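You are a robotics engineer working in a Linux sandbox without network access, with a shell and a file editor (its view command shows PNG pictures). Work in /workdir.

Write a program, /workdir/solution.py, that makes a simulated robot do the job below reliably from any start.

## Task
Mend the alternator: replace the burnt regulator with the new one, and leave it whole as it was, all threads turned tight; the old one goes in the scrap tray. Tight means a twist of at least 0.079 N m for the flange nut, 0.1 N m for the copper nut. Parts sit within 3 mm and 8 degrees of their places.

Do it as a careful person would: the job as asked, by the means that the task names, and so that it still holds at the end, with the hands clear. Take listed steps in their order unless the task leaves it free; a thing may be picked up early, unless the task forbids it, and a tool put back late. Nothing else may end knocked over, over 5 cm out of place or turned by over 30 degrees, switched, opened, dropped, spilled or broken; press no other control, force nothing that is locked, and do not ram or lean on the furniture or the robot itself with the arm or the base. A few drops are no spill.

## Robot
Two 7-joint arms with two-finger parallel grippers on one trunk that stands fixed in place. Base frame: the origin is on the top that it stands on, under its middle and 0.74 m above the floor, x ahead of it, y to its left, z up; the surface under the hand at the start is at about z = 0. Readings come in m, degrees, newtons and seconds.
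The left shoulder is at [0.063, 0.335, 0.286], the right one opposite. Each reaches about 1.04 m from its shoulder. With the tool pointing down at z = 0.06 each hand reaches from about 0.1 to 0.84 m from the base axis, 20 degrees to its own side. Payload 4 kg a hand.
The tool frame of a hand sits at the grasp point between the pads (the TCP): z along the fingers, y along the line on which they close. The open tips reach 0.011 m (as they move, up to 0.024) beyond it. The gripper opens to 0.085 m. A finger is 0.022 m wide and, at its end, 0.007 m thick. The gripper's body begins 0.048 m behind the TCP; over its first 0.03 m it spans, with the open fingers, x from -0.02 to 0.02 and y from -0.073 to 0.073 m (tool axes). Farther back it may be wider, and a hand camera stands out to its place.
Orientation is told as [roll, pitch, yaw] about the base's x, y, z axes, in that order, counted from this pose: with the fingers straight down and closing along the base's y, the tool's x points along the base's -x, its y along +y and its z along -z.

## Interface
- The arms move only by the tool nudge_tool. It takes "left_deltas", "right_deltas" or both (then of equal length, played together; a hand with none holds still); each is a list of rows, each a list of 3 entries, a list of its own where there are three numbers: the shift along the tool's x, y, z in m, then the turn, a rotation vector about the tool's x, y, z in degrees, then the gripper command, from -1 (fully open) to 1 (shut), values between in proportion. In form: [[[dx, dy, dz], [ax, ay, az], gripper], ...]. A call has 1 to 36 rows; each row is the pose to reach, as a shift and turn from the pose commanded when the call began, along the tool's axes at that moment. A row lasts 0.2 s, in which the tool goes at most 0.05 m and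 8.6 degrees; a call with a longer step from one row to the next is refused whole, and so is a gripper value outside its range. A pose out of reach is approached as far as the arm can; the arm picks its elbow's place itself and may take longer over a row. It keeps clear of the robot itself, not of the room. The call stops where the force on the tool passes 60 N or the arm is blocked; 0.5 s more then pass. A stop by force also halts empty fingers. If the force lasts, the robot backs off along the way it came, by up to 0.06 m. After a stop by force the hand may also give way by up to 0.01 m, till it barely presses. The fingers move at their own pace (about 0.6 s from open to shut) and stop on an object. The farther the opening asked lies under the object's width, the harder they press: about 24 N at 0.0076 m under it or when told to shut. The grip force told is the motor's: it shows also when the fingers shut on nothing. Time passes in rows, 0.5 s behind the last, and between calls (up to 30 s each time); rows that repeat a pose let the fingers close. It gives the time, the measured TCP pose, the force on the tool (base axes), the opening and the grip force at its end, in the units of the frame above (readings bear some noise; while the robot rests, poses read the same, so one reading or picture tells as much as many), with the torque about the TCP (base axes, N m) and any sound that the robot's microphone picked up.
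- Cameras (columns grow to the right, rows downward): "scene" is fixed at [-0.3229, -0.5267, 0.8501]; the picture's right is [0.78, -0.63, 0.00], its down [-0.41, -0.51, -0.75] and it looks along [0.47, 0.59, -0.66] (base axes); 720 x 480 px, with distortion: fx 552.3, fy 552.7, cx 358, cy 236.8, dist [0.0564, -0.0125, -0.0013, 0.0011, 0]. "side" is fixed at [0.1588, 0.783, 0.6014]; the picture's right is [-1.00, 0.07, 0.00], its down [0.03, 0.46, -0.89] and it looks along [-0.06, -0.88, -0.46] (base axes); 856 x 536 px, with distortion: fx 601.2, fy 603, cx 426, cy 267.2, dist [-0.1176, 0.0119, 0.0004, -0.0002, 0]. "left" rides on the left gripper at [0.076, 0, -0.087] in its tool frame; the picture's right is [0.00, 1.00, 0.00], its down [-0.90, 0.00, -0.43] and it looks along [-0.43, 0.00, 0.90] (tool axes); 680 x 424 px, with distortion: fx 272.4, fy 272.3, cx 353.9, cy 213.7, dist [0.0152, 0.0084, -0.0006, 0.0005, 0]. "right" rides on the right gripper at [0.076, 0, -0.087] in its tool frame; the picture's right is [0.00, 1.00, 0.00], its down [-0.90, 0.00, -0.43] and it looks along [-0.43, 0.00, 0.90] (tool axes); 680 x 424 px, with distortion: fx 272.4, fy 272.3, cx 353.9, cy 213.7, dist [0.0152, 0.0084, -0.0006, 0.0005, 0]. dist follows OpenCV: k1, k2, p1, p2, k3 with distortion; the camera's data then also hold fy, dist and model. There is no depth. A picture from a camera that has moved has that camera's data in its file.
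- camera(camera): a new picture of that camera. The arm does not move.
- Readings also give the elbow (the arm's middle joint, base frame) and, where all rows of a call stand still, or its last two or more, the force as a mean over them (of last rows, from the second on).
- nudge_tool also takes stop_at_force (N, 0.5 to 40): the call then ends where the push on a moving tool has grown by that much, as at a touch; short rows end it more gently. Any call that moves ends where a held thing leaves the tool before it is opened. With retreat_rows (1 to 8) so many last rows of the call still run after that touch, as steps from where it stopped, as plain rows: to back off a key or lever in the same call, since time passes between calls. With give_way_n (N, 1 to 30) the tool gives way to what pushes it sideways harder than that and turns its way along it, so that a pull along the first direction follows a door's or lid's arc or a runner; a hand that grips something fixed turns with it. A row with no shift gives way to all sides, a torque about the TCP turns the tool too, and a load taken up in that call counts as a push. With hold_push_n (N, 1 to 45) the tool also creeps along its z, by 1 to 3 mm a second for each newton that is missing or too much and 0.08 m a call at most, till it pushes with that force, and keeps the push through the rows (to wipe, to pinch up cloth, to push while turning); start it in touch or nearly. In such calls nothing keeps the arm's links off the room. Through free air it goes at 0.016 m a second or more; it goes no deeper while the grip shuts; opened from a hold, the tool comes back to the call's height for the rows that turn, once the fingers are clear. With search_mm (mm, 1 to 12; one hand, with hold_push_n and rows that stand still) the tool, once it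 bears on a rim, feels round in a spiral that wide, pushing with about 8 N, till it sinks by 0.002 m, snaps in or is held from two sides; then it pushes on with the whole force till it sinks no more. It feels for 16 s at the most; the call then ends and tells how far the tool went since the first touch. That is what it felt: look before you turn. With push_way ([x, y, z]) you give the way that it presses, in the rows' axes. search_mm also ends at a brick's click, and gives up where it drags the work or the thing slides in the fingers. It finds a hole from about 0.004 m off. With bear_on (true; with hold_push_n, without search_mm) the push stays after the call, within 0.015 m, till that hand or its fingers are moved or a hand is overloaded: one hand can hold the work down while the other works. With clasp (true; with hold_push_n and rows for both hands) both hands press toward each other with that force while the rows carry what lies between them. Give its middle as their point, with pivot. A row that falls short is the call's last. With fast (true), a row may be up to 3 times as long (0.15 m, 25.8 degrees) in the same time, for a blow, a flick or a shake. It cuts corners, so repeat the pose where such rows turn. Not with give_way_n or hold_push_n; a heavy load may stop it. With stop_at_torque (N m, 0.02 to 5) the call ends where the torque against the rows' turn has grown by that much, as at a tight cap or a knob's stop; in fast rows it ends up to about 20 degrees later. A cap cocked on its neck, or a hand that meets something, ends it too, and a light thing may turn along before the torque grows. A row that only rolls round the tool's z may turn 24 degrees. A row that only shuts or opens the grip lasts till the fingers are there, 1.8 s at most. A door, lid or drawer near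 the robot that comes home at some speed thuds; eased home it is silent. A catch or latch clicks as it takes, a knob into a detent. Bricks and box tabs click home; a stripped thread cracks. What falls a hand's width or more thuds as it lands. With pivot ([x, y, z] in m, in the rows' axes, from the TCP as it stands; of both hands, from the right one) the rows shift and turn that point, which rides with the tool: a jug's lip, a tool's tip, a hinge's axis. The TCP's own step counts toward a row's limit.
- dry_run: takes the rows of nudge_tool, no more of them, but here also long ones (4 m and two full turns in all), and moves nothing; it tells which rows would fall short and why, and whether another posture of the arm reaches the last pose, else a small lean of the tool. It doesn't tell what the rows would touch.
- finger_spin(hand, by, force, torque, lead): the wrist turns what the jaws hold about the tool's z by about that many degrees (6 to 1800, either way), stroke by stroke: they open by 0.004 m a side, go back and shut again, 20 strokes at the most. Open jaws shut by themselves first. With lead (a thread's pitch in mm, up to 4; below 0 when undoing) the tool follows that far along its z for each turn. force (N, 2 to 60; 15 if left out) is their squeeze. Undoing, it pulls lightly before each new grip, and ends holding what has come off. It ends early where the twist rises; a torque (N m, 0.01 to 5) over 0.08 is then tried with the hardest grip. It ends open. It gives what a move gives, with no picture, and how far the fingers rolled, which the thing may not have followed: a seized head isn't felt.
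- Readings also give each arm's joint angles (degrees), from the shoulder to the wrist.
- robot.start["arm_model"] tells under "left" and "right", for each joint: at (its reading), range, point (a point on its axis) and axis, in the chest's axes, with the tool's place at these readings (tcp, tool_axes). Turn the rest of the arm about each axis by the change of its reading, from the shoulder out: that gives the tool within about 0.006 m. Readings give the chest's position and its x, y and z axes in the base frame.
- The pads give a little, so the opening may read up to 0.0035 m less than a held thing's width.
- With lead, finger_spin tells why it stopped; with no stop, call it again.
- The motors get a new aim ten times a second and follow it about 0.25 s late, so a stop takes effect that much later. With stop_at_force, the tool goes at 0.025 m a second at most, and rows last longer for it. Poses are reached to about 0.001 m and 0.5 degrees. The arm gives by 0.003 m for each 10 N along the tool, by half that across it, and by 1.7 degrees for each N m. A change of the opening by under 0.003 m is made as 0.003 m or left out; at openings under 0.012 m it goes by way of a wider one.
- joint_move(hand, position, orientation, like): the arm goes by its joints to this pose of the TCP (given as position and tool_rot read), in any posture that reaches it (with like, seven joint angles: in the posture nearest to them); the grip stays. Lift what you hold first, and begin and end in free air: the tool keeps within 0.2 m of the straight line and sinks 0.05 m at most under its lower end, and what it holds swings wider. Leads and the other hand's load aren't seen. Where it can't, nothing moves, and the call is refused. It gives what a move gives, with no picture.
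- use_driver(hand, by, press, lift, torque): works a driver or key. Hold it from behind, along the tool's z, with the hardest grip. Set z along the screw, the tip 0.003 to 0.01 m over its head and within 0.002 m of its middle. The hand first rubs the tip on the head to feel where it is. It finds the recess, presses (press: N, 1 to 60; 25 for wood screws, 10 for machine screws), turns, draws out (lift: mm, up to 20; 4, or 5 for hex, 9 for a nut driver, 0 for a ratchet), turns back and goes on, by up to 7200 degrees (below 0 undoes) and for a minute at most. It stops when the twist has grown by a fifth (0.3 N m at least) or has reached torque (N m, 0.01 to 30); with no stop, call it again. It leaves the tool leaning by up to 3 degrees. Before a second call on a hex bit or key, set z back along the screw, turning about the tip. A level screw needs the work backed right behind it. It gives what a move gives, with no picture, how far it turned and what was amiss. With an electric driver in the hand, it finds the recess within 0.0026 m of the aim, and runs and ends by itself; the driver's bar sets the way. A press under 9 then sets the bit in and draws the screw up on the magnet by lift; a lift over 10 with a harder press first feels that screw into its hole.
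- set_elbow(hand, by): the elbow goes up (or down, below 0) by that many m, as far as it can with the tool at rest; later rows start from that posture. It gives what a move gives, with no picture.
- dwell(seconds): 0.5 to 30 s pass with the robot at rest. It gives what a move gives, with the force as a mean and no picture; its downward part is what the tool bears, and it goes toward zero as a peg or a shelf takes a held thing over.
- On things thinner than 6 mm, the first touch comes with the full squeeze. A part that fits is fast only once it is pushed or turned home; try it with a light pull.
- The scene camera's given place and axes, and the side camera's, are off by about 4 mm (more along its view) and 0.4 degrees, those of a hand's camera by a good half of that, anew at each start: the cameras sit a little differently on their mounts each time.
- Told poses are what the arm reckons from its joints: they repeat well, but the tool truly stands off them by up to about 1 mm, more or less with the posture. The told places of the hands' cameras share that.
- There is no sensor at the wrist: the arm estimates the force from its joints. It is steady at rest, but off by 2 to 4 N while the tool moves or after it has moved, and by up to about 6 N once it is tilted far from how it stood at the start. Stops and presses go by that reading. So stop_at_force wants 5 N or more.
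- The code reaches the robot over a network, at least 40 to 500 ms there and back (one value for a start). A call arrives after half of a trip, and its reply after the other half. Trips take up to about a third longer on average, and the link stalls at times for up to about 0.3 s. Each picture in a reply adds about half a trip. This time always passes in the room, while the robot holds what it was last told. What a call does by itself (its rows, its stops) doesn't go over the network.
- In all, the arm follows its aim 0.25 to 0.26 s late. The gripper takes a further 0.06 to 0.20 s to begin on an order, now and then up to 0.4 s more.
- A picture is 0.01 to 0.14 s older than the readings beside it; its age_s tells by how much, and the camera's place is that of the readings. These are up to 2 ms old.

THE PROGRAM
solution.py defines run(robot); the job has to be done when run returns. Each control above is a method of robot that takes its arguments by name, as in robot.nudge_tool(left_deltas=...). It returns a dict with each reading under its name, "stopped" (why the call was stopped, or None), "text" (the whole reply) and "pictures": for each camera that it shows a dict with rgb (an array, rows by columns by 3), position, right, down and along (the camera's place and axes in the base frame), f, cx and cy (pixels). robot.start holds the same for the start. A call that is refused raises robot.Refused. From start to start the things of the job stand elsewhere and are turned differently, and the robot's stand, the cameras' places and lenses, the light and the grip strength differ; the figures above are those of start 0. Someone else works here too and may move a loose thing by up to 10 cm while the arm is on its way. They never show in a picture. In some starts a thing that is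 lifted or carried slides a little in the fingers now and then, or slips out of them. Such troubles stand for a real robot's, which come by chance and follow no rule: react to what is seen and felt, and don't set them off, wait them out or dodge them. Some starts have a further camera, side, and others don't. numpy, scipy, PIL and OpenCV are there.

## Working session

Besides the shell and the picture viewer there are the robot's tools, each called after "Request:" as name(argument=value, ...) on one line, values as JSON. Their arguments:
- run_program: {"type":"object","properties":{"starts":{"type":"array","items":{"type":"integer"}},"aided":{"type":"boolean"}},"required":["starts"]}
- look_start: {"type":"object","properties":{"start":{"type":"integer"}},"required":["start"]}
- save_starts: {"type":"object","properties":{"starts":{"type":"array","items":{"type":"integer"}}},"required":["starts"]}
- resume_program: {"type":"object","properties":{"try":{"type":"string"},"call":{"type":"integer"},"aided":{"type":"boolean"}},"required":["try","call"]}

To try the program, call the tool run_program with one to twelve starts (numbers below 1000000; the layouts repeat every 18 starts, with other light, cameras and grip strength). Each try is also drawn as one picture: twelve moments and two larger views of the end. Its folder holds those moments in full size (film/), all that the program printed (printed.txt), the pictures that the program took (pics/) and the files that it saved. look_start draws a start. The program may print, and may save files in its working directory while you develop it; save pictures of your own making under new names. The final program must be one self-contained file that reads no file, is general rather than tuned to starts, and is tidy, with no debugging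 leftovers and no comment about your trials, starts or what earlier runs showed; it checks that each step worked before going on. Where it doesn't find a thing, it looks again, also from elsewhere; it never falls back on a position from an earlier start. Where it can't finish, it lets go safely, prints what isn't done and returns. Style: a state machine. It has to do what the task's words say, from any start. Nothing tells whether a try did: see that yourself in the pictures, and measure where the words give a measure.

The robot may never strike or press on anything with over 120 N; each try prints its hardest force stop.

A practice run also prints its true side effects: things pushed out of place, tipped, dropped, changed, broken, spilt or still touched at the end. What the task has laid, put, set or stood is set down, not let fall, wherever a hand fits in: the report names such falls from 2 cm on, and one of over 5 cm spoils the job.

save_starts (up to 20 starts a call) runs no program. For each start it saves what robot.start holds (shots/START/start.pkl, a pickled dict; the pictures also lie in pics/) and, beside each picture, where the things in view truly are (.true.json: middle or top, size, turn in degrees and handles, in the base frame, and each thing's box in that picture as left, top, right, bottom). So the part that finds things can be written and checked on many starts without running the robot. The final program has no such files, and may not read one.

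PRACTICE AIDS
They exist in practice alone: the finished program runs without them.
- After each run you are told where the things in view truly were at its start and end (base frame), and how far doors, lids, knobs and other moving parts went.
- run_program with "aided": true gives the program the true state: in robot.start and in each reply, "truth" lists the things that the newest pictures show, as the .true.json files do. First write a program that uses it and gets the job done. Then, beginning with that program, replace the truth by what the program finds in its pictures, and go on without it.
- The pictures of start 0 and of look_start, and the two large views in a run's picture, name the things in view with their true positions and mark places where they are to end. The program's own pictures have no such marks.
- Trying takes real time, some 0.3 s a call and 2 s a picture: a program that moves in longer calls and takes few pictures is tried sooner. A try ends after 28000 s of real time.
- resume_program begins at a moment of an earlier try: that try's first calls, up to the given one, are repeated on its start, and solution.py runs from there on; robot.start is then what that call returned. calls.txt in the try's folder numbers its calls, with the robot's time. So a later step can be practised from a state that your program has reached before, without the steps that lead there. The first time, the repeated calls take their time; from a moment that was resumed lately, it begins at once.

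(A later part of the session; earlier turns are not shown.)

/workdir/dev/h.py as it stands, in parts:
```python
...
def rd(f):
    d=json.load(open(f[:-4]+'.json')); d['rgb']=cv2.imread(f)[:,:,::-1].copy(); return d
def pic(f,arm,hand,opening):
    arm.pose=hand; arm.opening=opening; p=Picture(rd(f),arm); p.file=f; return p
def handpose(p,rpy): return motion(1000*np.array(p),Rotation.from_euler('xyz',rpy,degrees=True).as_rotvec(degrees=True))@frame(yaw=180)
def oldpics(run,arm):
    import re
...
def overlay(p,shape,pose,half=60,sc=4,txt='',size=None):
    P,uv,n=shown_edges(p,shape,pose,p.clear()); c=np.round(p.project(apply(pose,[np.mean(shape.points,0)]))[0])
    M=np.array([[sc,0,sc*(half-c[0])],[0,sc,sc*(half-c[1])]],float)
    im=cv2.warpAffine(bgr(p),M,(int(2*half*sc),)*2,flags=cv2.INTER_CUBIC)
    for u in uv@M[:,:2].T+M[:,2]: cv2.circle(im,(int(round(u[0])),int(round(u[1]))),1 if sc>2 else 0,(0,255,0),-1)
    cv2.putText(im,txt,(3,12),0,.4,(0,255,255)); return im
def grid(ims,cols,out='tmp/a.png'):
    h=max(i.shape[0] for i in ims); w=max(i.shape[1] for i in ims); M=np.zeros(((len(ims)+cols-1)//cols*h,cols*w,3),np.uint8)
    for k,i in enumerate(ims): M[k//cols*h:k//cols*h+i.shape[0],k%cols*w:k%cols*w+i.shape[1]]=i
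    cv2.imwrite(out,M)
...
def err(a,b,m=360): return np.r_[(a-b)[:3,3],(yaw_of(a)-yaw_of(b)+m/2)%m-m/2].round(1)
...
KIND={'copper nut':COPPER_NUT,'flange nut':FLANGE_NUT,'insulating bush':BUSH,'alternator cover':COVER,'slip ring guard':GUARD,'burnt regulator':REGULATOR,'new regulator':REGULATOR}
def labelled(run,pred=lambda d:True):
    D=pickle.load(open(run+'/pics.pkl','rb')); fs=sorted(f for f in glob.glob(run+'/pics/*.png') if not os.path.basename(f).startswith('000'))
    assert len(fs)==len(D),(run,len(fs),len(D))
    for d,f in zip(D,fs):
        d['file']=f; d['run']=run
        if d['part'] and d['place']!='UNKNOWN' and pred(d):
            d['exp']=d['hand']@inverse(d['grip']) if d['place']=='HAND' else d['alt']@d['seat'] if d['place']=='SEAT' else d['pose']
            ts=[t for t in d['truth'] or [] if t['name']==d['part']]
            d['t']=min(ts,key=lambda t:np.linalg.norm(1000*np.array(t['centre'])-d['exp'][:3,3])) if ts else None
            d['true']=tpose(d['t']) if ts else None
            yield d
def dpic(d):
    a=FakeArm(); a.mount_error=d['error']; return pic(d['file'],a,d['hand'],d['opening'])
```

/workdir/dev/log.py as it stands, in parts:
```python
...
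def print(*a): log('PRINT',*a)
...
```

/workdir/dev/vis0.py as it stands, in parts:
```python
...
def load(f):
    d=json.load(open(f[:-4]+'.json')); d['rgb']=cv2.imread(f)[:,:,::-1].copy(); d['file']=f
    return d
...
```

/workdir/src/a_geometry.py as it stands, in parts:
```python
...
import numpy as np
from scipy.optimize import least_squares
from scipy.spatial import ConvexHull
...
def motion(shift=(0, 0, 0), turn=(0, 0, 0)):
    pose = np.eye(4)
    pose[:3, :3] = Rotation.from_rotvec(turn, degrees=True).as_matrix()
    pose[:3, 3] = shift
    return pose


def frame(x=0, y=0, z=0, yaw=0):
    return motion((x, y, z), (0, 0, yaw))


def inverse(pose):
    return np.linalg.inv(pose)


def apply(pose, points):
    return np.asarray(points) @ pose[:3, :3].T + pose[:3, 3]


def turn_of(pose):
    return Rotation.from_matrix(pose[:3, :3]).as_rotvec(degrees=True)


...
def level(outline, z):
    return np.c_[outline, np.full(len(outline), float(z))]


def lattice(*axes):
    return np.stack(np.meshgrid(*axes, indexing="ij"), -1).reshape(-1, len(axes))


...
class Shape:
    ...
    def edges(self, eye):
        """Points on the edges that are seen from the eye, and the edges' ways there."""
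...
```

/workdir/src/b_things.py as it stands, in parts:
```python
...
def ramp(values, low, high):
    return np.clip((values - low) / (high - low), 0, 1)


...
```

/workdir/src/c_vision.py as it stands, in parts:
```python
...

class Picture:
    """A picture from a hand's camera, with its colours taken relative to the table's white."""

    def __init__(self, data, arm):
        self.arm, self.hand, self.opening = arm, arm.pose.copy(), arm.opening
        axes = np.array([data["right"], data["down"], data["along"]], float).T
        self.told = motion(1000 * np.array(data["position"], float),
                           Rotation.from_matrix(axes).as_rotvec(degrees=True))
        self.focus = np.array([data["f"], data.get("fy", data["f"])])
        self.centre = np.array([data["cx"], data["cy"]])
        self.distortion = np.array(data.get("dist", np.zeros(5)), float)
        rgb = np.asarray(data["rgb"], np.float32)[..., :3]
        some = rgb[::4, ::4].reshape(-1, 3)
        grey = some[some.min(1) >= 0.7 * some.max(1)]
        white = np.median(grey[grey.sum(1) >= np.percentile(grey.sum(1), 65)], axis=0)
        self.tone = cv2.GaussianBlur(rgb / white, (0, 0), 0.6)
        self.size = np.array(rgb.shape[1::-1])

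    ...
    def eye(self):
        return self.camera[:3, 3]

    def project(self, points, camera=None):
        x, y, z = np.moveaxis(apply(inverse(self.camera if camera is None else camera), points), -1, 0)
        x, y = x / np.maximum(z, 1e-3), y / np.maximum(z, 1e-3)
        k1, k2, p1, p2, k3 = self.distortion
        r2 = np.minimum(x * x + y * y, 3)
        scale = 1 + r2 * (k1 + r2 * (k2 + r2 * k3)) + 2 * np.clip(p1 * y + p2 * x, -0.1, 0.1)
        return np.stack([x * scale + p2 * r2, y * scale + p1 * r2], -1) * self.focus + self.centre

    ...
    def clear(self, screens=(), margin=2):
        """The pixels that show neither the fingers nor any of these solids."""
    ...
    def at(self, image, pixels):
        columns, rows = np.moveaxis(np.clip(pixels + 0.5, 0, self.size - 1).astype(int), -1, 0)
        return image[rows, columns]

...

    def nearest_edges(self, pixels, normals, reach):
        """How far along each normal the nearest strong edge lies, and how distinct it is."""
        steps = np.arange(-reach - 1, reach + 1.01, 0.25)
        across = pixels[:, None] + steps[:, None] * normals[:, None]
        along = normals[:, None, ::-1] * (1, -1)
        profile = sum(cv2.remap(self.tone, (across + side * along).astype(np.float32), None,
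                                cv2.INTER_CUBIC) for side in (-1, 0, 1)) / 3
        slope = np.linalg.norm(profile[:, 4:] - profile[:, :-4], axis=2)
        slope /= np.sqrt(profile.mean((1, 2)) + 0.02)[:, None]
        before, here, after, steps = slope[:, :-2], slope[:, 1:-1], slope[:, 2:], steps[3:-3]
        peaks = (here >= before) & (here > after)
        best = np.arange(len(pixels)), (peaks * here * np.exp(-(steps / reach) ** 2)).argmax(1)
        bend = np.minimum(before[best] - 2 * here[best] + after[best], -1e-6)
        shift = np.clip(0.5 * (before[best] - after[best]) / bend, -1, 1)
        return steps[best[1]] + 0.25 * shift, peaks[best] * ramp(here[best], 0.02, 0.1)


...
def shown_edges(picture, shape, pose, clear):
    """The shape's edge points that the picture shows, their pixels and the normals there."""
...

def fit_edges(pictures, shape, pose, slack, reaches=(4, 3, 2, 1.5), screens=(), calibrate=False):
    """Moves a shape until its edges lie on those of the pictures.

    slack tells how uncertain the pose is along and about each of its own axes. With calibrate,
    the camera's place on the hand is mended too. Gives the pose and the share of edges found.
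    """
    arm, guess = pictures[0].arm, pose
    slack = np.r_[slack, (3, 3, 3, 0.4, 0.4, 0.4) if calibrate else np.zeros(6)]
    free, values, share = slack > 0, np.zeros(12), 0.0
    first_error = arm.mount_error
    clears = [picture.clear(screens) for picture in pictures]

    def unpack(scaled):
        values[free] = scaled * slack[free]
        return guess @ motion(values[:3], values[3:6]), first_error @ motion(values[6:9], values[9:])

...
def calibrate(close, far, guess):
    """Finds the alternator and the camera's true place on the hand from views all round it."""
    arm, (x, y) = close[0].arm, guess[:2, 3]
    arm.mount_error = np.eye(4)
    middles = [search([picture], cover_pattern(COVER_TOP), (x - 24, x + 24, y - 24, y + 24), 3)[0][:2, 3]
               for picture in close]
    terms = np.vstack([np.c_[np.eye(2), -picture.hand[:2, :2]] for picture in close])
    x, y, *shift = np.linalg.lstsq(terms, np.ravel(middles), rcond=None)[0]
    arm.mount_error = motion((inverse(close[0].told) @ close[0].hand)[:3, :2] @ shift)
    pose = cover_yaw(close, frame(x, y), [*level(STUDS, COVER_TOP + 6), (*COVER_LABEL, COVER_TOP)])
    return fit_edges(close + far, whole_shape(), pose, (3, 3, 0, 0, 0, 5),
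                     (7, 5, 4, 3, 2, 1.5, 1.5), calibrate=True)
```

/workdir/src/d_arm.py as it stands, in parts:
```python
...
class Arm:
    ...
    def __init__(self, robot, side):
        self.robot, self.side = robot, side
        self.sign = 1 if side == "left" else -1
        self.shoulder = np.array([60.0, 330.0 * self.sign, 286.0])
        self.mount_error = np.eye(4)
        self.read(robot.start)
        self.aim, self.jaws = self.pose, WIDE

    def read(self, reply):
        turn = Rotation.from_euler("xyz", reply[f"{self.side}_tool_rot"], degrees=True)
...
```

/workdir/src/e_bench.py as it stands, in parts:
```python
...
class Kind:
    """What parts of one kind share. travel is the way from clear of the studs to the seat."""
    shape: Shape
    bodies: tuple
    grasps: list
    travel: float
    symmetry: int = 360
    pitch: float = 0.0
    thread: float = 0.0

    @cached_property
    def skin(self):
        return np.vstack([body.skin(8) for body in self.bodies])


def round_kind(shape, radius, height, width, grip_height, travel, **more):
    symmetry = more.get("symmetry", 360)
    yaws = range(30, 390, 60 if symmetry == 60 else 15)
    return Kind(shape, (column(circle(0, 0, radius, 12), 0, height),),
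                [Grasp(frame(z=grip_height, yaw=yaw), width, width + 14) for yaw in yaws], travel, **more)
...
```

```bash
cd /workdir; python3 - <<'E'
import re
s=open('src/c_vision.py').read()
s=s.replace('''    def nearest_edges(self, pixels, normals, reach):''','''    @cached_property
    def grain(self):
        """The way across the edge at each pixel, as a complex number with twice that angle."""
        down, right = np.gradient(self.tone, axis=(0, 1))
        twice = ((right + 1j * down) ** 2).sum(2)
        distinct = ramp(np.sqrt(abs(twice) / (self.tone.mean(2) + 0.02)), 0.015, 0.06)
        return gaussian_filter(distinct * twice / (abs(twice) + 1e-9), 0.8)

    def nearest_edges(self, pixels, normals, reach):''')
s=s.replace('''def fit_edges(pictures, shape, pose, slack, reaches=(4, 3, 2, 1.5), screens=(), calibrate=False):
    """Moves a shape until its edges lie on those of the pictures.

    slack tells how uncertain the pose is along and about each of its own axes. With calibrate,
    the camera's place on the hand is mended too. Gives the pose and the share of edges found.
    """
    arm, guess = pictures[0].arm, pose
''','''def match_edges(picture, shape, poses, shifts, clear):
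    """Which of the poses, under which of the shifts, lays the shape best on the picture's edges."""
    grain, best = picture.grain * clear, (-1.0, poses[0])
    for pose in poses:
        points, pixels, normals = shown_edges(picture, shape, pose, np.ones_like(clear))
        every = max(1, len(points) // 150)
        pixels = picture.project(apply(pose, points[::every]) + shifts[:, None])
        agreement = (picture.at(grain, pixels) @ ((normals[::every] @ (1, -1j)) ** 2)).real
        scores = agreement / np.maximum(picture.at(clear, pixels).sum(1), 0.5 * pixels.shape[1] + 1)
        if scores.max() > best[0]:
            best = (scores.max(), motion(shifts[scores.argmax()]) @ pose)
    return best


def fit_edges(pictures, shape, pose, slack, axes=None, reaches=(4, 3, 2, 1.5), screens=(), calibrate=False):
    """Moves a shape until its edges lie on those of the pictures.

    slack tells how uncertain the pose is along and about the axes (by default its own). With
    calibrate, the camera's place on the hand is mended too. Gives the pose and the share of
    its edges that are found.
    """
    arm, axes = pictures[0].arm, pose if axes is None else axes
    within = inverse(axes) @ pose
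''')
s=s.replace('''        return guess @ motion(values[:3], values[3:6]), first_error @ motion(values[6:9], values[9:])''','''        return axes @ motion(values[:3], values[3:6]) @ within, first_error @ motion(values[6:9], values[9:])''')
s=s.replace('''                     (7, 5, 4, 3, 2, 1.5, 1.5), calibrate=True)''','''                     reaches=(7, 5, 4, 3, 2, 1.5, 1.5), calibrate=True)''')
open('src/c_vision.py','w').write(s)
s=open('src/a_geometry.py').read()
s=s.replace('from scipy.optimize','from scipy.ndimage import gaussian_filter\nfrom scipy.optimize')
open('src/a_geometry.py','w').write(s)
E
cat > dev/v5.py <<'E'
exec(open('dev/h.py').read())
# table test: perturbed guesses, any yaw
rng=np.random.default_rng(0); R=collections.defaultdict(list); bad=[]
for run in sorted(glob.glob(sys.argv[1])):
  if not os.path.exists(run+'/pics.pkl'): continue
  for d in labelled(run,lambda d:d['place'] in('TABLE','TRAY') and d['state']!='SEARCH' and d['side']=='left' and d['n']<400):
    if d['true'] is None: continue
    k=KIND[d['part']]; p=dpic(d); t0=time.time()
    g=frame(*rng.uniform(-9,9,2))@d['true']@frame(yaw=rng.uniform(0,360))
    step=4 if k is COVER else 6
    poses=[g@frame(yaw=y) for y in (range(0,360,step) if k.symmetry==360 else [0])]
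    st=np.arange(-12,12.1,1.0)
    sc,pose=match_edges(p,k.shape,poses,level(lattice(st,st),0),p.clear())
    pose,share=fit_edges([p],k.shape,pose,(3,3,0,0,0,6*(k.symmetry==360)))
    e=err(pose,d['true']); e[:3]=d['hand'][:3,:3].T@e[:3]
    if k.symmetry<360: e[3]=0
    R[d['part']].append([*e,sc,share,time.time()-t0])
    if np.abs(e[:2]).max()>1.5 or abs(e[3])>3: print(run,d['n'],d['part'],e,round(sc,2),round(share,2)); bad.append(overlay(p,k.shape,pose,100,2,d['part']))
for n,v in R.items():
    v=np.array(v); print(n,len(v),'mean',v.mean(0),'\n    sd',v.std(0)[:4],'min',v.min(0)[4:6])
if bad: grid(bad[:12],4)
E
python3 dev/v5.py 'runs/01[56]_*'
```

```text
runs/015_start38 63 copper nut [-0.9   2.25 -0.    0.  ] 0.89 0.99
runs/015_start38 111 flange nut [ 0.08  1.84 -0.    0.  ] 0.67 0.89
runs/015_start38 147 flange nut [-0.67  1.73 -0.    0.  ] 0.69 0.93
runs/015_start38 159 alternator cover [ 0.19  1.74  0.01 -0.1 ] 0.71 0.81
runs/015_start38 171 slip ring guard [-2.02  0.96  0.   -0.  ] 0.68 0.9
runs/015_start38 183 burnt regulator [-0.82  1.81  0.01 -0.4 ] 0.48 0.7
runs/015_start38 243 alternator cover [ 0.55  1.76  0.01 -0.1 ] 0.62 0.81
runs/015_start38 261 flange nut [-0.62  1.52 -0.    0.  ] 0.69 0.85
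runs/015_start52 75 insulating bush [-1.97  1.15  0.    0.  ] 0.95 0.93
runs/015_start52 147 flange nut [-0.9  1.5 -0.   0. ] 0.49 0.7
runs/015_start52 171 slip ring guard [-1.8   1.3   0.01  0.6 ] 0.58 0.7
runs/015_start52 183 burnt regulator [0.14 1.84 0.   0.3 ] 0.39 0.65
runs/015_start52 186 new regulator [-0.08 -2.02  0.05  0.3 ] 0.72 0.69
runs/015_start52 219 slip ring guard [-1.9   0.91 -0.01 -0.  ] 0.63 0.82
runs/016_start40 75 insulating bush [-0.62  1.52  0.    0.  ] 0.96 0.95
runs/016_start40 147 flange nut [-0.33  1.85  0.01  0.  ] 0.67 0.96
runs/016_start40 159 alternator cover [ 0.18  1.74 -0.   -0.1 ] 0.73 0.88
runs/016_start40 171 slip ring guard [-0.41  1.56  0.    0.7 ] 0.73 0.95
runs/016_start40 204 slip ring guard [-0.19  1.6   0.    0.1 ] 0.76 0.96
runs/016_start40 222 alternator cover [ 0.24  1.82 -0.   -0.  ] 0.8 0.87
runs/016_start40 357 alternator cover [-0.84  1.75 -0.    0.  ] 0.78 0.87
runs/016_start40 360 alternator cover [-0.66  1.65  0.02  0.  ] 0.71 0.87
runs/016_start47 62 copper nut [ 0.85 -1.53  0.    0.  ] 0.85 0.97
runs/016_start47 146 flange nut [ 1.8 -1.2  0.   0. ] 0.68 0.9
runs/016_start47 158 alternator cover [ 0.67 -1.65 -0.    0.3 ] 0.68 0.85
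runs/016_start47 170 slip ring guard [ 0.69 -1.64 -0.   -1.4 ] 0.63 0.77
runs/016_start47 225 slip ring guard [ 0.6  -1.61  0.    1.3 ] 0.64 0.85
runs/016_start47 243 alternator cover [ 0.63 -1.52 -0.01  0.3 ] 0.69 0.8
runs/016_start47 261 flange nut [ 0.16 -1.87 -0.01  0.  ] 0.64 0.88
runs/016_start47 357 copper nut [ 0.74 -1.71  0.01  0.  ] 0.87 1.0
runs/016_start49 74 insulating bush [1.56 0.56 0.   0.  ] 0.93 0.93
runs/016_start49 185 new regulator [ 1.64  1.35 -0.    0.6 ] 0.49 0.66
runs/016_start49 325 insulating bush [1.56 0.27 0.01 0.  ] 0.93 0.97
runs/016_start53 167 alternator cover [ 1.7 -0.9  0.  -0. ] 0.71 0.85
runs/016_start53 194 new regulator [ 1.53 -0.56 -0.01  0.4 ] 0.47 0.67
copper nut 18 mean [ 0.3   0.06 -0.    0.    0.83  0.96  0.05] 
    sd [0.8  0.96 0.   0.  ] min [0.78 0.88]
insulating bush 17 mean [-0.06 -0.04  0.    0.    0.94  0.95  0.05] 
    sd [0.89 0.94 0.   0.  ] min [0.92 0.92]
flange nut 36 mean [ 0.3   0.09 -0.    0.    0.65  0.87  0.05] 
    sd [0.87 1.04 0.   0.  ] min [0.46 0.53]
alternator cover 26 mean [ 0.31  0.44  0.   -0.1   0.72  0.84  0.84] 
    sd [0.62 1.19 0.   0.31] min [0.62 0.74]
slip ring guard 20 mean [-0.17  0.1   0.    0.56  0.6   0.8   0.23] 
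    sd [0.92 1.12 0.   1.03] min [0.51 0.67]
burnt regulator 10 mean [0.28 0.66 0.   0.06 0.48 0.71 0.72] 
    sd [0.78 0.93 0.   0.26] min [0.39 0.65]
new regulator 12 mean [-0.17  0.21  0.05 -0.02  0.53  0.66  0.73] 
    sd [1.   0.9  0.17 0.35] min [0.44 0.58]
```

```bash
cd /workdir; cat > dev/v6.py <<'E'
exec(open('dev/h.py').read())
for run in sorted(glob.glob(sys.argv[1])):
  if not os.path.exists(run+'/pics.pkl'): continue
  R=collections.defaultdict(list)
  for d in labelled(run,lambda d:d['state']!='SEARCH' and d['side']=='left' and d['n']<400):
    if d['true'] is None or (d['part']=='new regulator' and d['place']=='TABLE') or d['state']=='INSPECT': continue
    k=KIND[d['part']]; p=dpic(d)
    pose,share=fit_edges([p],k.shape,d['exp'],(3,3,0,0,0,6*(k.symmetry==360)),reaches=(6,4,3,2,1.5))
    R[d['place']+(d['state'][:4] if d['place']=='HAND' else '')].append(np.r_[d['hand'][:3,:2].T@(pose-d['exp'])[:3,3],d['hand'][:3,:2].T@(pose-d['true'])[:3,3]])
  print(run[9:],d['error'][:3,3].round(1))
  for n in ('HANDTAKE','HANDFIT','SEAT','TABLE'):
    if R[n]: v=np.array(R[n]); print('   %-9s'%n,'vs exp',np.median(v,0)[:2].round(1),'sd',v.std(0)[:2].round(1),' vs true',np.median(v,0)[2:].round(1),'sd',v.std(0)[2:].round(1))
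E
python3 dev/v6.py 'runs/01[56]_*'
```

```text
start38 [1.9 2.  3.5]
   HANDTAKE  vs exp [0.  0.6] sd [0.5 0.6]  vs true [0.4 0.9] sd [0.5 0.8]
   HANDFIT   vs exp [ 0.1 -0.1] sd [0.6 0.6]  vs true [-0.3  0.2] sd [0.8 0.8]
   SEAT      vs exp [-0.2  0.2] sd [0.5 0.7]  vs true [-0.2 -0.2] sd [0.7 1.3]
   TABLE     vs exp [-0.4  0.7] sd [0.5 0.1]  vs true [-0.7  1.6] sd [0.7 0.4]
start52 [-1.7  0.5 -0.5]
   HANDTAKE  vs exp [0.5 0.5] sd [0.6 0.5]  vs true [0.6 1.2] sd [0.9 0.6]
   HANDFIT   vs exp [-0.2  0.3] sd [0.8 0.4]  vs true [0.9 1. ] sd [0.8 0.3]
   SEAT      vs exp [-0.2  0.4] sd [0.4 0.7]  vs true [0.5 1.7] sd [1.1 1.4]
   TABLE     vs exp [-0.2  0.8] sd [0.9 0.2]  vs true [-1.3  1.2] sd [0.8 0.2]
start39 [-0.  -2.2  0.6]
   HANDTAKE  vs exp [-0.  0.] sd [0.4 0.7]  vs true [ 0.1 -0.1] sd [0.6 1. ]
   HANDFIT   vs exp [0.3 0.3] sd [0.3 0.7]  vs true [ 0.5 -0.2] sd [0.2 0.7]
   SEAT      vs exp [0.4 0.3] sd [0.3 0.4]  vs true [0.4 0.2] sd [0.2 0.4]
   TABLE     vs exp [0.3 0.6] sd [0.3 0.4]  vs true [0.4 0.5] sd [0.4 0.6]
start40 [-0.6 -0.7  1.4]
   HANDTAKE  vs exp [0.8 1. ] sd [0.7 1. ]  vs true [1.1 0.6] sd [0.9 1. ]
   HANDFIT   vs exp [-0.5  1.3] sd [0.5 0.5]  vs true [0.1 1.5] sd [0.5 0.6]
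   SEAT      vs exp [0.7 0.7] sd [0.4 0.1]  vs true [0.9 0.8] sd [0.7 0.2]
   TABLE     vs exp [-0.8  1.1] sd [0.4 0.2]  vs true [-0.4  1.5] sd [0.4 0.2]
start42 [-0.5  1.4 -5.2]
   HANDTAKE  vs exp [ 1.2 -0.4] sd [0. 0.]  vs true [ 1.3 -0.5] sd [0. 0.]
   TABLE     vs exp [-0.5  0.8] sd [0. 0.]  vs true [-0.7  0.7] sd [0. 0.]
start44 [ 0.8 -1.7  1.7]
   HANDTAKE  vs exp [ 0.7 -0.8] sd [0.7 0.3]  vs true [ 0.8 -0.5] sd [0.7 0.5]
   HANDFIT   vs exp [-0.5 -0.6] sd [1.  0.7]  vs true [-0.5 -0.5] sd [0.9 0.7]
   SEAT      vs exp [ 0.6 -0.7] sd [0.7 0.6]  vs true [ 0.7 -0.5] sd [0.6 0.5]
   TABLE     vs exp [ 1.  -0.7] sd [0.4 0.5]  vs true [0.9 0. ] sd [0.3 0.6]
start45 [ 3.   1.9 -4.1]
   HANDTAKE  vs exp [-1.  -0.2] sd [0.6 0.2]  vs true [-1.2 -0.2] sd [0.8 0.4]
   HANDFIT   vs exp [-0.5  0.2] sd [1.  0.5]  vs true [-0.9 -0.1] sd [0.9 0.6]
   SEAT      vs exp [-0.3 -0.6] sd [0.8 0.5]  vs true [-0.5 -0.6] sd [0.8 0.5]
   TABLE     vs exp [ 0.1 -0.6] sd [0.3 0.2]  vs true [ 0.4 -1. ] sd [0.5 0.4]
start47 [-2.9 -1.  -2. ]
   HANDTAKE  vs exp [-0.5 -0.5] sd [0.6 0.9]  vs true [-0.4 -1. ] sd [0.8 1. ]
   HANDFIT   vs exp [-0.2 -0.3] sd [0.6 0.8]  vs true [-0.1 -0.8] sd [0.6 0.8]
   SEAT      vs exp [-0.3 -1. ] sd [0.8 0.6]  vs true [-0.5 -1.3] sd [0.9 0.6]
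   TABLE     vs exp [ 0.5 -1.2] sd [0.7 0.2]  vs true [ 0.7 -1.5] sd [0.5 0.3]
start49 [-0.5  1.3  3.4]
   HANDTAKE  vs exp [ 0.5 -0.4] sd [0.6 0.6]  vs true [ 0.7 -0.2] sd [0.6 0.7]
   HANDFIT   vs exp [ 0.4 -0.6] sd [0.6 0.5]  vs true [ 0.1 -0.6] sd [0.6 0.5]
   SEAT      vs exp [ 0.6 -0.2] sd [0.7 0.5]  vs true [ 1.  -0.1] sd [0.6 0.5]
   TABLE     vs exp [ 1.3 -0.1] sd [0.5 0.5]  vs true [0.9 0.1] sd [0.3 0.7]
start50 [ 0.1 -0.4  2.5]
   HANDTAKE  vs exp [-1.2  0.8] sd [0.7 0.7]  vs true [-0.5  0.7] sd [0.6 0.6]
   HANDFIT   vs exp [-0.3  0.5] sd [0.6 0.6]  vs true [-0.7  0.3] sd [0.5 0.6]
   SEAT      vs exp [-1.2  0.2] sd [0.3 0.6]  vs true [-1.1  0.4] sd [0.3 0.5]
   TABLE     vs exp [-1.  -0.6] sd [0.4 0.4]  vs true [-0.5 -0.7] sd [0.2 0.3]
start53 [-0.2  2.3  1.2]
   HANDTAKE  vs exp [ 0.6 -0.7] sd [0.4 0.7]  vs true [ 0.6 -0.4] sd [0.7 0.7]
   HANDFIT   vs exp [ 0.6 -0.8] sd [0.4 0.7]  vs true [ 0.6 -0.7] sd [0.8 0.6]
   SEAT      vs exp [ 1.  -0.2] sd [0.6 0.7]  vs true [ 1.1 -0.3] sd [0.7 0.8]
   TABLE     vs exp [ 1.2 -0.6] sd [0.8 0.6]  vs true [ 1.  -0.7] sd [0.6 0.7]
```

```bash
cd /workdir; cat > dev/v7.py <<'E'
exec(open('dev/h.py').read())
for run in ['runs/016_start39','runs/016_start45','runs/016_start50']:
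  V=[]
  for d in labelled(run,lambda d:d['side']=='left'):
    p=dpic(d); m=inverse(p.hand)@p.told; V.append(np.r_[m[:3,3],turn_of(m)])
  V=np.array(V); print(run,V.mean(0),V.std(0)); print((V-np.median(V,0))[:8])
E
python3 dev/v7.py
```

```text
runs/016_start39 [  76.07    0.44   87.21  113.12 -113.18  -25.53] [0.37 0.53 0.24 0.05 0.04 0.07]
[[-0.42 -1.3  -0.27 -0.    0.06 -0.2 ]
 [-0.22  0.21 -0.2  -0.    0.    0.05]
 [-0.06 -0.07 -0.16 -0.01 -0.05  0.  ]
 [-0.05  0.16  0.1   0.01 -0.02  0.07]
 [-0.51 -1.39  0.07 -0.07  0.06 -0.16]
 [ 0.34 -0.19 -0.4  -0.01 -0.01  0.  ]
 [ 0.23 -1.04  0.2  -0.05  0.04 -0.15]
 [-0.27  0.23 -0.03  0.04  0.04  0.  ]]
runs/016_start45 [  75.6    -0.48   87.12  113.14 -113.2   -25.56] [0.49 0.47 0.19 0.05 0.04 0.07]
[[-0.95  0.55  0.27 -0.04  0.06 -0.02]
 [ 0.15 -0.41  0.3   0.03 -0.05  0.07]
 [ 0.   -0.35 -0.33  0.04  0.04 -0.08]
 [-0.01 -0.09  0.24 -0.06  0.01 -0.02]
 [-0.98  0.65  0.23 -0.1   0.02 -0.02]
 [ 0.39 -0.33 -0.1  -0.01  0.    0.03]
 [-0.58  0.47  0.   -0.04  0.06  0.05]
 [ 0.49 -0.16 -0.33  0.01 -0.04  0.06]]
runs/016_start50 [  75.01   -0.19   87.23  113.15 -113.19  -25.67] [0.3  0.62 0.2  0.04 0.05 0.07]
[[ 1.2   1.47  0.   -0.05 -0.05  0.2 ]
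 [-0.07  0.24 -0.2  -0.04 -0.03 -0.01]
 [ 0.14 -0.27 -0.32 -0.05  0.06 -0.01]
 [-0.2  -0.31 -0.03 -0.    0.05  0.02]
 [ 0.04  1.12 -0.03  0.08 -0.08  0.12]
 [-0.15  0.45 -0.16 -0.04  0.03 -0.02]
 [ 0.34  1.21  0.14 -0.01 -0.04  0.1 ]
 [ 0.04 -0.38 -0.23 -0.07 -0.04  0.05]]
```

```bash
cd /workdir; python3 - <<'E'
s=open('src/c_vision.py').read()
s=s.replace('''class Picture:''','''def camera_pose(data):
    axes = np.array([data["right"], data["down"], data["along"]], float).T
    return motion(1000 * np.array(data["position"], float), Rotation.from_matrix(axes).as_rotvec(degrees=True))


class Picture:''')
s=s.replace('''        self.arm, self.hand, self.opening = arm, arm.pose.copy(), arm.opening
        axes = np.array([data["right"], data["down"], data["along"]], float).T
        self.told = motion(1000 * np.array(data["position"], float),
                           Rotation.from_matrix(axes).as_rotvec(degrees=True))
''','''        self.arm, self.opening, self.told = arm, arm.opening, camera_pose(data)
        self.hand = self.told @ inverse(arm.mount)
''')
open('src/c_vision.py','w').write(s)
s=open('src/d_arm.py').read()
s=s.replace('''        self.mount_error = np.eye(4)
        self.read(robot.start)
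''','''        self.read(robot.start)
        self.mount = inverse(self.pose) @ camera_pose(robot.start["pictures"][side])
        self.mount_error = np.eye(4)
''')
open('src/d_arm.py','w').write(s)
s=open('dev/h.py').read()
s=s.replace('''    for d,f in zip(D,fs):
        d['file']=f; d['run']=run
''','''    M={}
    for side in {d['side'] for d in D}:
        ms=[inverse(d['hand'])@camera_pose(json.load(open(f[:-4]+'.json'))) for d,f in zip(D,fs) if d['side']==side and d['place']!='HAND']
        v=np.median([np.r_[m[:3,3],turn_of(inverse(ms[0])@m)] for m in ms],0); M[side]=motion(v[:3],turn_of(ms[0]@motion(turn=v[3:])))
    for d,f in zip(D,fs):
        d['file']=f; d['run']=run; d['mount']=M[d['side']]; d['hand']=camera_pose(json.load(open(f[:-4]+'.json')))@inverse(d['mount'])
''').replace("a.mount_error=d['error']; return","a.mount_error=d['error']; a.mount=d['mount']; return")
s=s.replace("    arm.pose=hand; arm.opening=opening; p=","    arm.pose=hand; arm.opening=opening\n    if not hasattr(arm,'mount'): arm.mount=inverse(hand)@camera_pose(rd(f))\n    p=")
open('dev/h.py','w').write(s)
E
python3 dev/v6.py 'runs/016_*' | grep -v SEAT
```

```text
start39 [-0.  -2.2  0.6]
   HANDTAKE  vs exp [0.2 0.6] sd [0.2 0.2]  vs true [ 0.2 -0.1] sd [0.6 1. ]
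   HANDFIT   vs exp [0.5 0.7] sd [0.2 0.1]  vs true [ 0.6 -0.2] sd [0.2 0.7]
   TABLE     vs exp [0.3 0.6] sd [0.3 0.4]  vs true [0.4 0.5] sd [0.4 0.6]
start40 [-0.6 -0.7  1.4]
   HANDTAKE  vs exp [-0.6  1.1] sd [0.2 0.1]  vs true [1.  0.6] sd [1. 1.]
   HANDFIT   vs exp [-0.9  1.1] sd [0.3 0.5]  vs true [0.1 1.5] sd [0.5 0.6]
   TABLE     vs exp [-0.8  1.1] sd [0.4 0.2]  vs true [-0.4  1.5] sd [0.4 0.2]
start42 [-0.5  1.4 -5.2]
   HANDTAKE  vs exp [-1.4  0.4] sd [0. 0.]  vs true [ 0.9 -0.6] sd [0. 0.]
   TABLE     vs exp [-0.5  0.8] sd [0. 0.]  vs true [-0.7  0.7] sd [0. 0.]
start44 [ 0.8 -1.7  1.7]
   HANDTAKE  vs exp [ 1.  -0.4] sd [0.3 0.4]  vs true [ 0.8 -0.5] sd [0.9 0.7]
   HANDFIT   vs exp [ 0.8 -0.5] sd [0.6 0.5]  vs true [-0.3 -0. ] sd [1.2 0.7]
   TABLE     vs exp [ 1.  -0.7] sd [0.4 0.5]  vs true [0.9 0. ] sd [0.3 0.6]
start45 [ 3.   1.9 -4.1]
   HANDTAKE  vs exp [-0.  -0.6] sd [0.3 0.1]  vs true [-1.  -0.2] sd [0.7 0.4]
   HANDFIT   vs exp [-0.4 -0.6] sd [0.5 0.1]  vs true [-1. -0.] sd [0.8 0.6]
   TABLE     vs exp [ 0.1 -0.6] sd [0.3 0.2]  vs true [ 0.4 -1. ] sd [0.5 0.4]
start47 [-2.9 -1.  -2. ]
   HANDTAKE  vs exp [ 0.3 -1. ] sd [0.5 0.1]  vs true [-0.3 -1. ] sd [0.7 1. ]
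   HANDFIT   vs exp [ 0.6 -1. ] sd [0.3 0.1]  vs true [-0.2 -0.8] sd [0.6 0.7]
   TABLE     vs exp [ 0.5 -1.2] sd [0.7 0.2]  vs true [ 0.7 -1.5] sd [0.5 0.3]
start49 [-0.5  1.3  3.4]
   HANDTAKE  vs exp [0.6 0.1] sd [0.6 0.1]  vs true [ 0.8 -0.7] sd [0.7 0.6]
   HANDFIT   vs exp [0.8 0.2] sd [0.4 0.1]  vs true [ 0.1 -0.6] sd [0.6 0.5]
   TABLE     vs exp [ 1.3 -0.1] sd [0.5 0.5]  vs true [0.9 0.1] sd [0.3 0.7]
start50 [ 0.1 -0.4  2.5]
   HANDTAKE  vs exp [-1.4 -0.5] sd [0.6 0.1]  vs true [-0.6  0.7] sd [0.6 0.6]
   HANDFIT   vs exp [-1.1 -0.5] sd [0.4 0.1]  vs true [-0.8  0.4] sd [0.5 0.6]
   TABLE     vs exp [-1.  -0.6] sd [0.4 0.4]  vs true [-0.5 -0.7] sd [0.2 0.3]
start53 [-0.2  2.3  1.2]
   HANDTAKE  vs exp [0.9 0.1] sd [0.3 0.6]  vs true [ 0.6 -0.5] sd [0.8 0.7]
   HANDFIT   vs exp [1.3 0.1] sd [0.4 0.1]  vs true [ 0.9 -0.8] sd [0.8 0.6]
   TABLE     vs exp [ 1.2 -0.6] sd [0.8 0.6]  vs true [ 1.  -0.7] sd [0.6 0.7]
```

```bash
cd /workdir; for s in 44 45 49 50 53; do echo "== $s"; grep -A8 " l 0 " runs/016_start$s/log.txt | grep -v "pic\|truth\|STATE" | awk '{print}' | sed 's/T \[.*tilt [0-9]*//; s/F=\[[^]]*\]//' | cut -c1-200 | sed -n '1,6p;15,20p'; done
```

```text
== 44
  268 [718] l 0 [ 174.2   80.2  187.7 -128.4] w=17.2 gf=0.1  Tz=-0.08 q7=95  the twist at the wrist rose to the torque asked for ['fingers rolled: 225.0']
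  269 [722] l 9 [173.8  80.1 188.   -8.4] w=10.1 gf=42.3  Tz=-0.17 q7=7   
  270 [723] l 1 [174.1  80.1 188.  -13.3] w=10.5 gf=41.5  Tz=0.1 q7=11   
  271 [724] l 1 [174.2  80.2 188.  -18.4] w=10.5 gf=42.2  Tz=0.22 q7=15   
  272 [725] l 1 [174.1  80.2 188.  -23.3] w=10.7 gf=41.3  Tz=0.14 q7=18   
  273 [726] l 1 [174.3  80.1 188.  -28.1] w=11.1 gf=42.0  Tz=0.15 q7=22   
  313 [859] l 1 [174.  160.1 187.4 -18.3] w=11.1 gf=42.6  Tz=0.24 q7=-12   
  314 [860] l 1 [174.  160.1 187.4 -18.4] w=23.9 gf=0.0  Tz=0.02 q7=-12   
  315 [862] l 4 [173.5 160.5 232.6 -18.4] w=23.9 gf=0.1  Tz=-0.02 q7=-8   
--
  366 [1015] l 0 [234.6 150.8 199.5 -48.2] w=19.9 gf=0.0  Tz=-0.07 q7=2  the twist at the wrist rose to the torque asked for ['fingers rolled: 240.0']
  367 [1018] l 6 [235.4 150.5 199.1  11.9] w=12.8 gf=41.3  Tz=-0.17 q7=-58   
== 45
  268 [690] l 0 [ 124.    30.   187.9 -144.4] w=16.5 gf=0.0  Tz=0.04 q7=47  the twist at the wrist rose to the torque asked for ['fingers rolled: 241.0']
  269 [693] l 9 [123.5  30.  187.6 -24.2] w=10.5 gf=26.1  Tz=0.14 q7=-47   
  270 [694] l 1 [123.7  30.  187.5 -29.2] w=10.7 gf=26.0  Tz=0.28 q7=-42   
  271 [695] l 1 [123.8  30.  187.5 -34.2] w=10.7 gf=26.1  Tz=0.22 q7=-38   
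  272 [696] l 1 [123.7  30.1 187.5 -39.3] w=11.2 gf=26.1  Tz=0.23 q7=-33   
  273 [697] l 1 [123.7  30.1 187.4 -39.4] w=24.5 gf=0.1  Tz=0.11 q7=-32   
--
  363 [978] l 0 [185.2  99.2 200.2 116.2] w=21.3 gf=0.0  Tz=0.03 q7=128  the twist at the wrist rose to the torque asked for ['fingers rolled: 214.0']
  364 [984] l 14 [184.8 100.  199.7  -3.8] w=12.7 gf=25.5  Tz=0.06 q7=-57   
  365 [984] l 1 [184.8 100.  199.7  -8.6] w=13.2 gf=25.8  Tz=0.24 q7=-52   
  366 [985] l 1 [184.9 100.  199.7 -13.3] w=13.2 gf=25.4  Tz=0.23 q7=-48   
  367 [986] l 1 [185.  100.  199.7 -18.2] w=13.5 gf=25.9  Tz=0.28 q7=-43   
== 49
  276 [701] l 0 [173.9  29.6 187.5 109.3] w=16.6 gf=0.1  Tz=0.16 q7=131  the twist at the wrist rose to the torque asked for ['fingers rolled: 205.0']
  277 [706] l 14 [174.1  30.1 187.7 -10.4] w=10.1 gf=33.3  Tz=0.14 q7=-39   
  278 [707] l 1 [174.1  30.1 187.7 -15.1] w=10.4 gf=34.1  Tz=0.19 q7=-35   
  279 [708] l 1 [174.2  30.1 187.7 -19.8] w=10.4 gf=33.6  Tz=0.13 q7=-31   
  280 [709] l 1 [174.2  30.  187.7 -25.2] w=10.8 gf=33.5  Tz=0.24 q7=-26   
  281 [710] l 1 [174.2  30.  187.7 -25.3] w=24.5 gf=0.0  Tz=0.06 q7=-26   
  321 [848] l 4 [174.6 110.5 233.2 -17.3] w=23.8 gf=0.1  Tz=0.11 q7=-44   
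--
  372 [989] l 0 [235.1  99.9 199.9 127. ] w=21.2 gf=0.1  Tz=-0.02 q7=132  the twist at the wrist rose to the torque asked for ['fingers rolled: 205.0']
  373 [995] l 14 [235.2 100.2 199.9   7.2] w=13.0 gf=33.8  Tz=0.07 q7=-55   
  374 [996] l 1 [235.1 100.1 199.8   2.4] w=13.3 gf=33.9  Tz=0.22 q7=-50   
  375 [997] l 1 [235.1 100.1 199.8  -2.4] w=13.3 gf=34.1  Tz=0.21 q7=-45   
== 50
  268 [657] l 0 [124.4  79.2 188.4 100.7] w=16.4 gf=0.0  Tz=-0.08 q7=132  the twist at the wrist rose to the torque asked for ['fingers rolled: 214.0']
  269 [663] l 14 [124.   80.2 187.1 -19.1] w=9.9 gf=26.2  Tz=0.09 q7=-55   
  270 [664] l 1 [124.2  80.1 187.2 -24. ] w=10.4 gf=26.8  Tz=-0.1 q7=-50   
  271 [664] l 1 [124.1  80.1 187.2 -28.9] w=10.8 gf=26.6  Tz=0.08 q7=-46   
  272 [666] l 1 [124.1  80.2 187.1 -29.4] w=23.9 gf=0.0  Tz=-0.06 q7=-45   
  273 [667] l 4 [123.4  80.8 232.4 -29.4] w=23.9 gf=0.0  Tz=-0.01 q7=-46   
  362 [941] l 0 [185.3 149.8 199.2 -58.5] w=21.1 gf=0.1  Tz=-0.26 q7=8  the twist at the wrist rose to the torque asked for ['fingers rolled: 240.0']
  363 [944] l 6 [184.8 150.  199.4   1.7] w=13.2 gf=26.6  Tz=-0.01 q7=-38   
  364 [945] l 1 [184.5 150.  199.5  -3.1] w=13.2 gf=26.6  Tz=0.16 q7=-35   
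  365 [946] l 1 [184.6 150.  199.5  -8. ] w=13.2 gf=26.9  Tz=0.19 q7=-32   
  366 [947] l 1 [184.5 150.  199.5 -13.1] w=14.0 gf=26.7  Tz=0.21 q7=-27   
  367 [948] l 1 [184.4 150.  199.5 -13.5] w=26.7 gf=0.0  Tz=0.0 q7=-27   
== 53
  277 [656] l 0 [ 174.1  -20.2  188.2 -136.4] w=16.3 gf=0.1  Tz=0.0 q7=44  the twist at the wrist rose to the torque asked for ['fingers rolled: 231.0']
  278 [660] l 9 [173.8 -20.1 187.8 -16.5] w=10.1 gf=28.2  Tz=0.14 q7=-38   
  279 [661] l 1 [174.  -20.2 187.8 -21. ] w=10.3 gf=27.8  Tz=0.23 q7=-34   
  280 [662] l 1 [174.  -20.3 187.8 -26. ] w=10.8 gf=27.9  Tz=0.15 q7=-30   
  281 [663] l 1 [174.  -20.3 187.8 -26.5] w=24.7 gf=0.2  Tz=0.03 q7=-30   
  282 [664] l 4 [174.  -19.3 232.6 -26.5] w=24.7 gf=0.1  Tz=0.01 q7=-33   
  371 [923] l 0 [235.   49.8 200.7 122. ] w=21.1 gf=0.0  Tz=0.01 q7=129  the twist at the wrist rose to the torque asked for ['fingers rolled: 206.0']
  372 [928] l 14 [234.3  49.9 199.9   2.2] w=13.2 gf=27.9  Tz=0.04 q7=-42   
  373 [929] l 1 [234.4  49.9 199.9  -2.8] w=13.2 gf=27.8  Tz=0.22 q7=-37   
  374 [930] l 1 [234.4  50.  199.9  -7.6] w=13.2 gf=27.5  Tz=0.21 q7=-33   
  375 [931] l 1 [234.4  50.  199.8 -12.5] w=13.7 gf=27.9  Tz=0.3 q7=-29   
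  376 [932] l 1 [234.5  50.  199.8 -17.7] w=13.9 gf=28.0  Tz=0.25 q7=-24   
```

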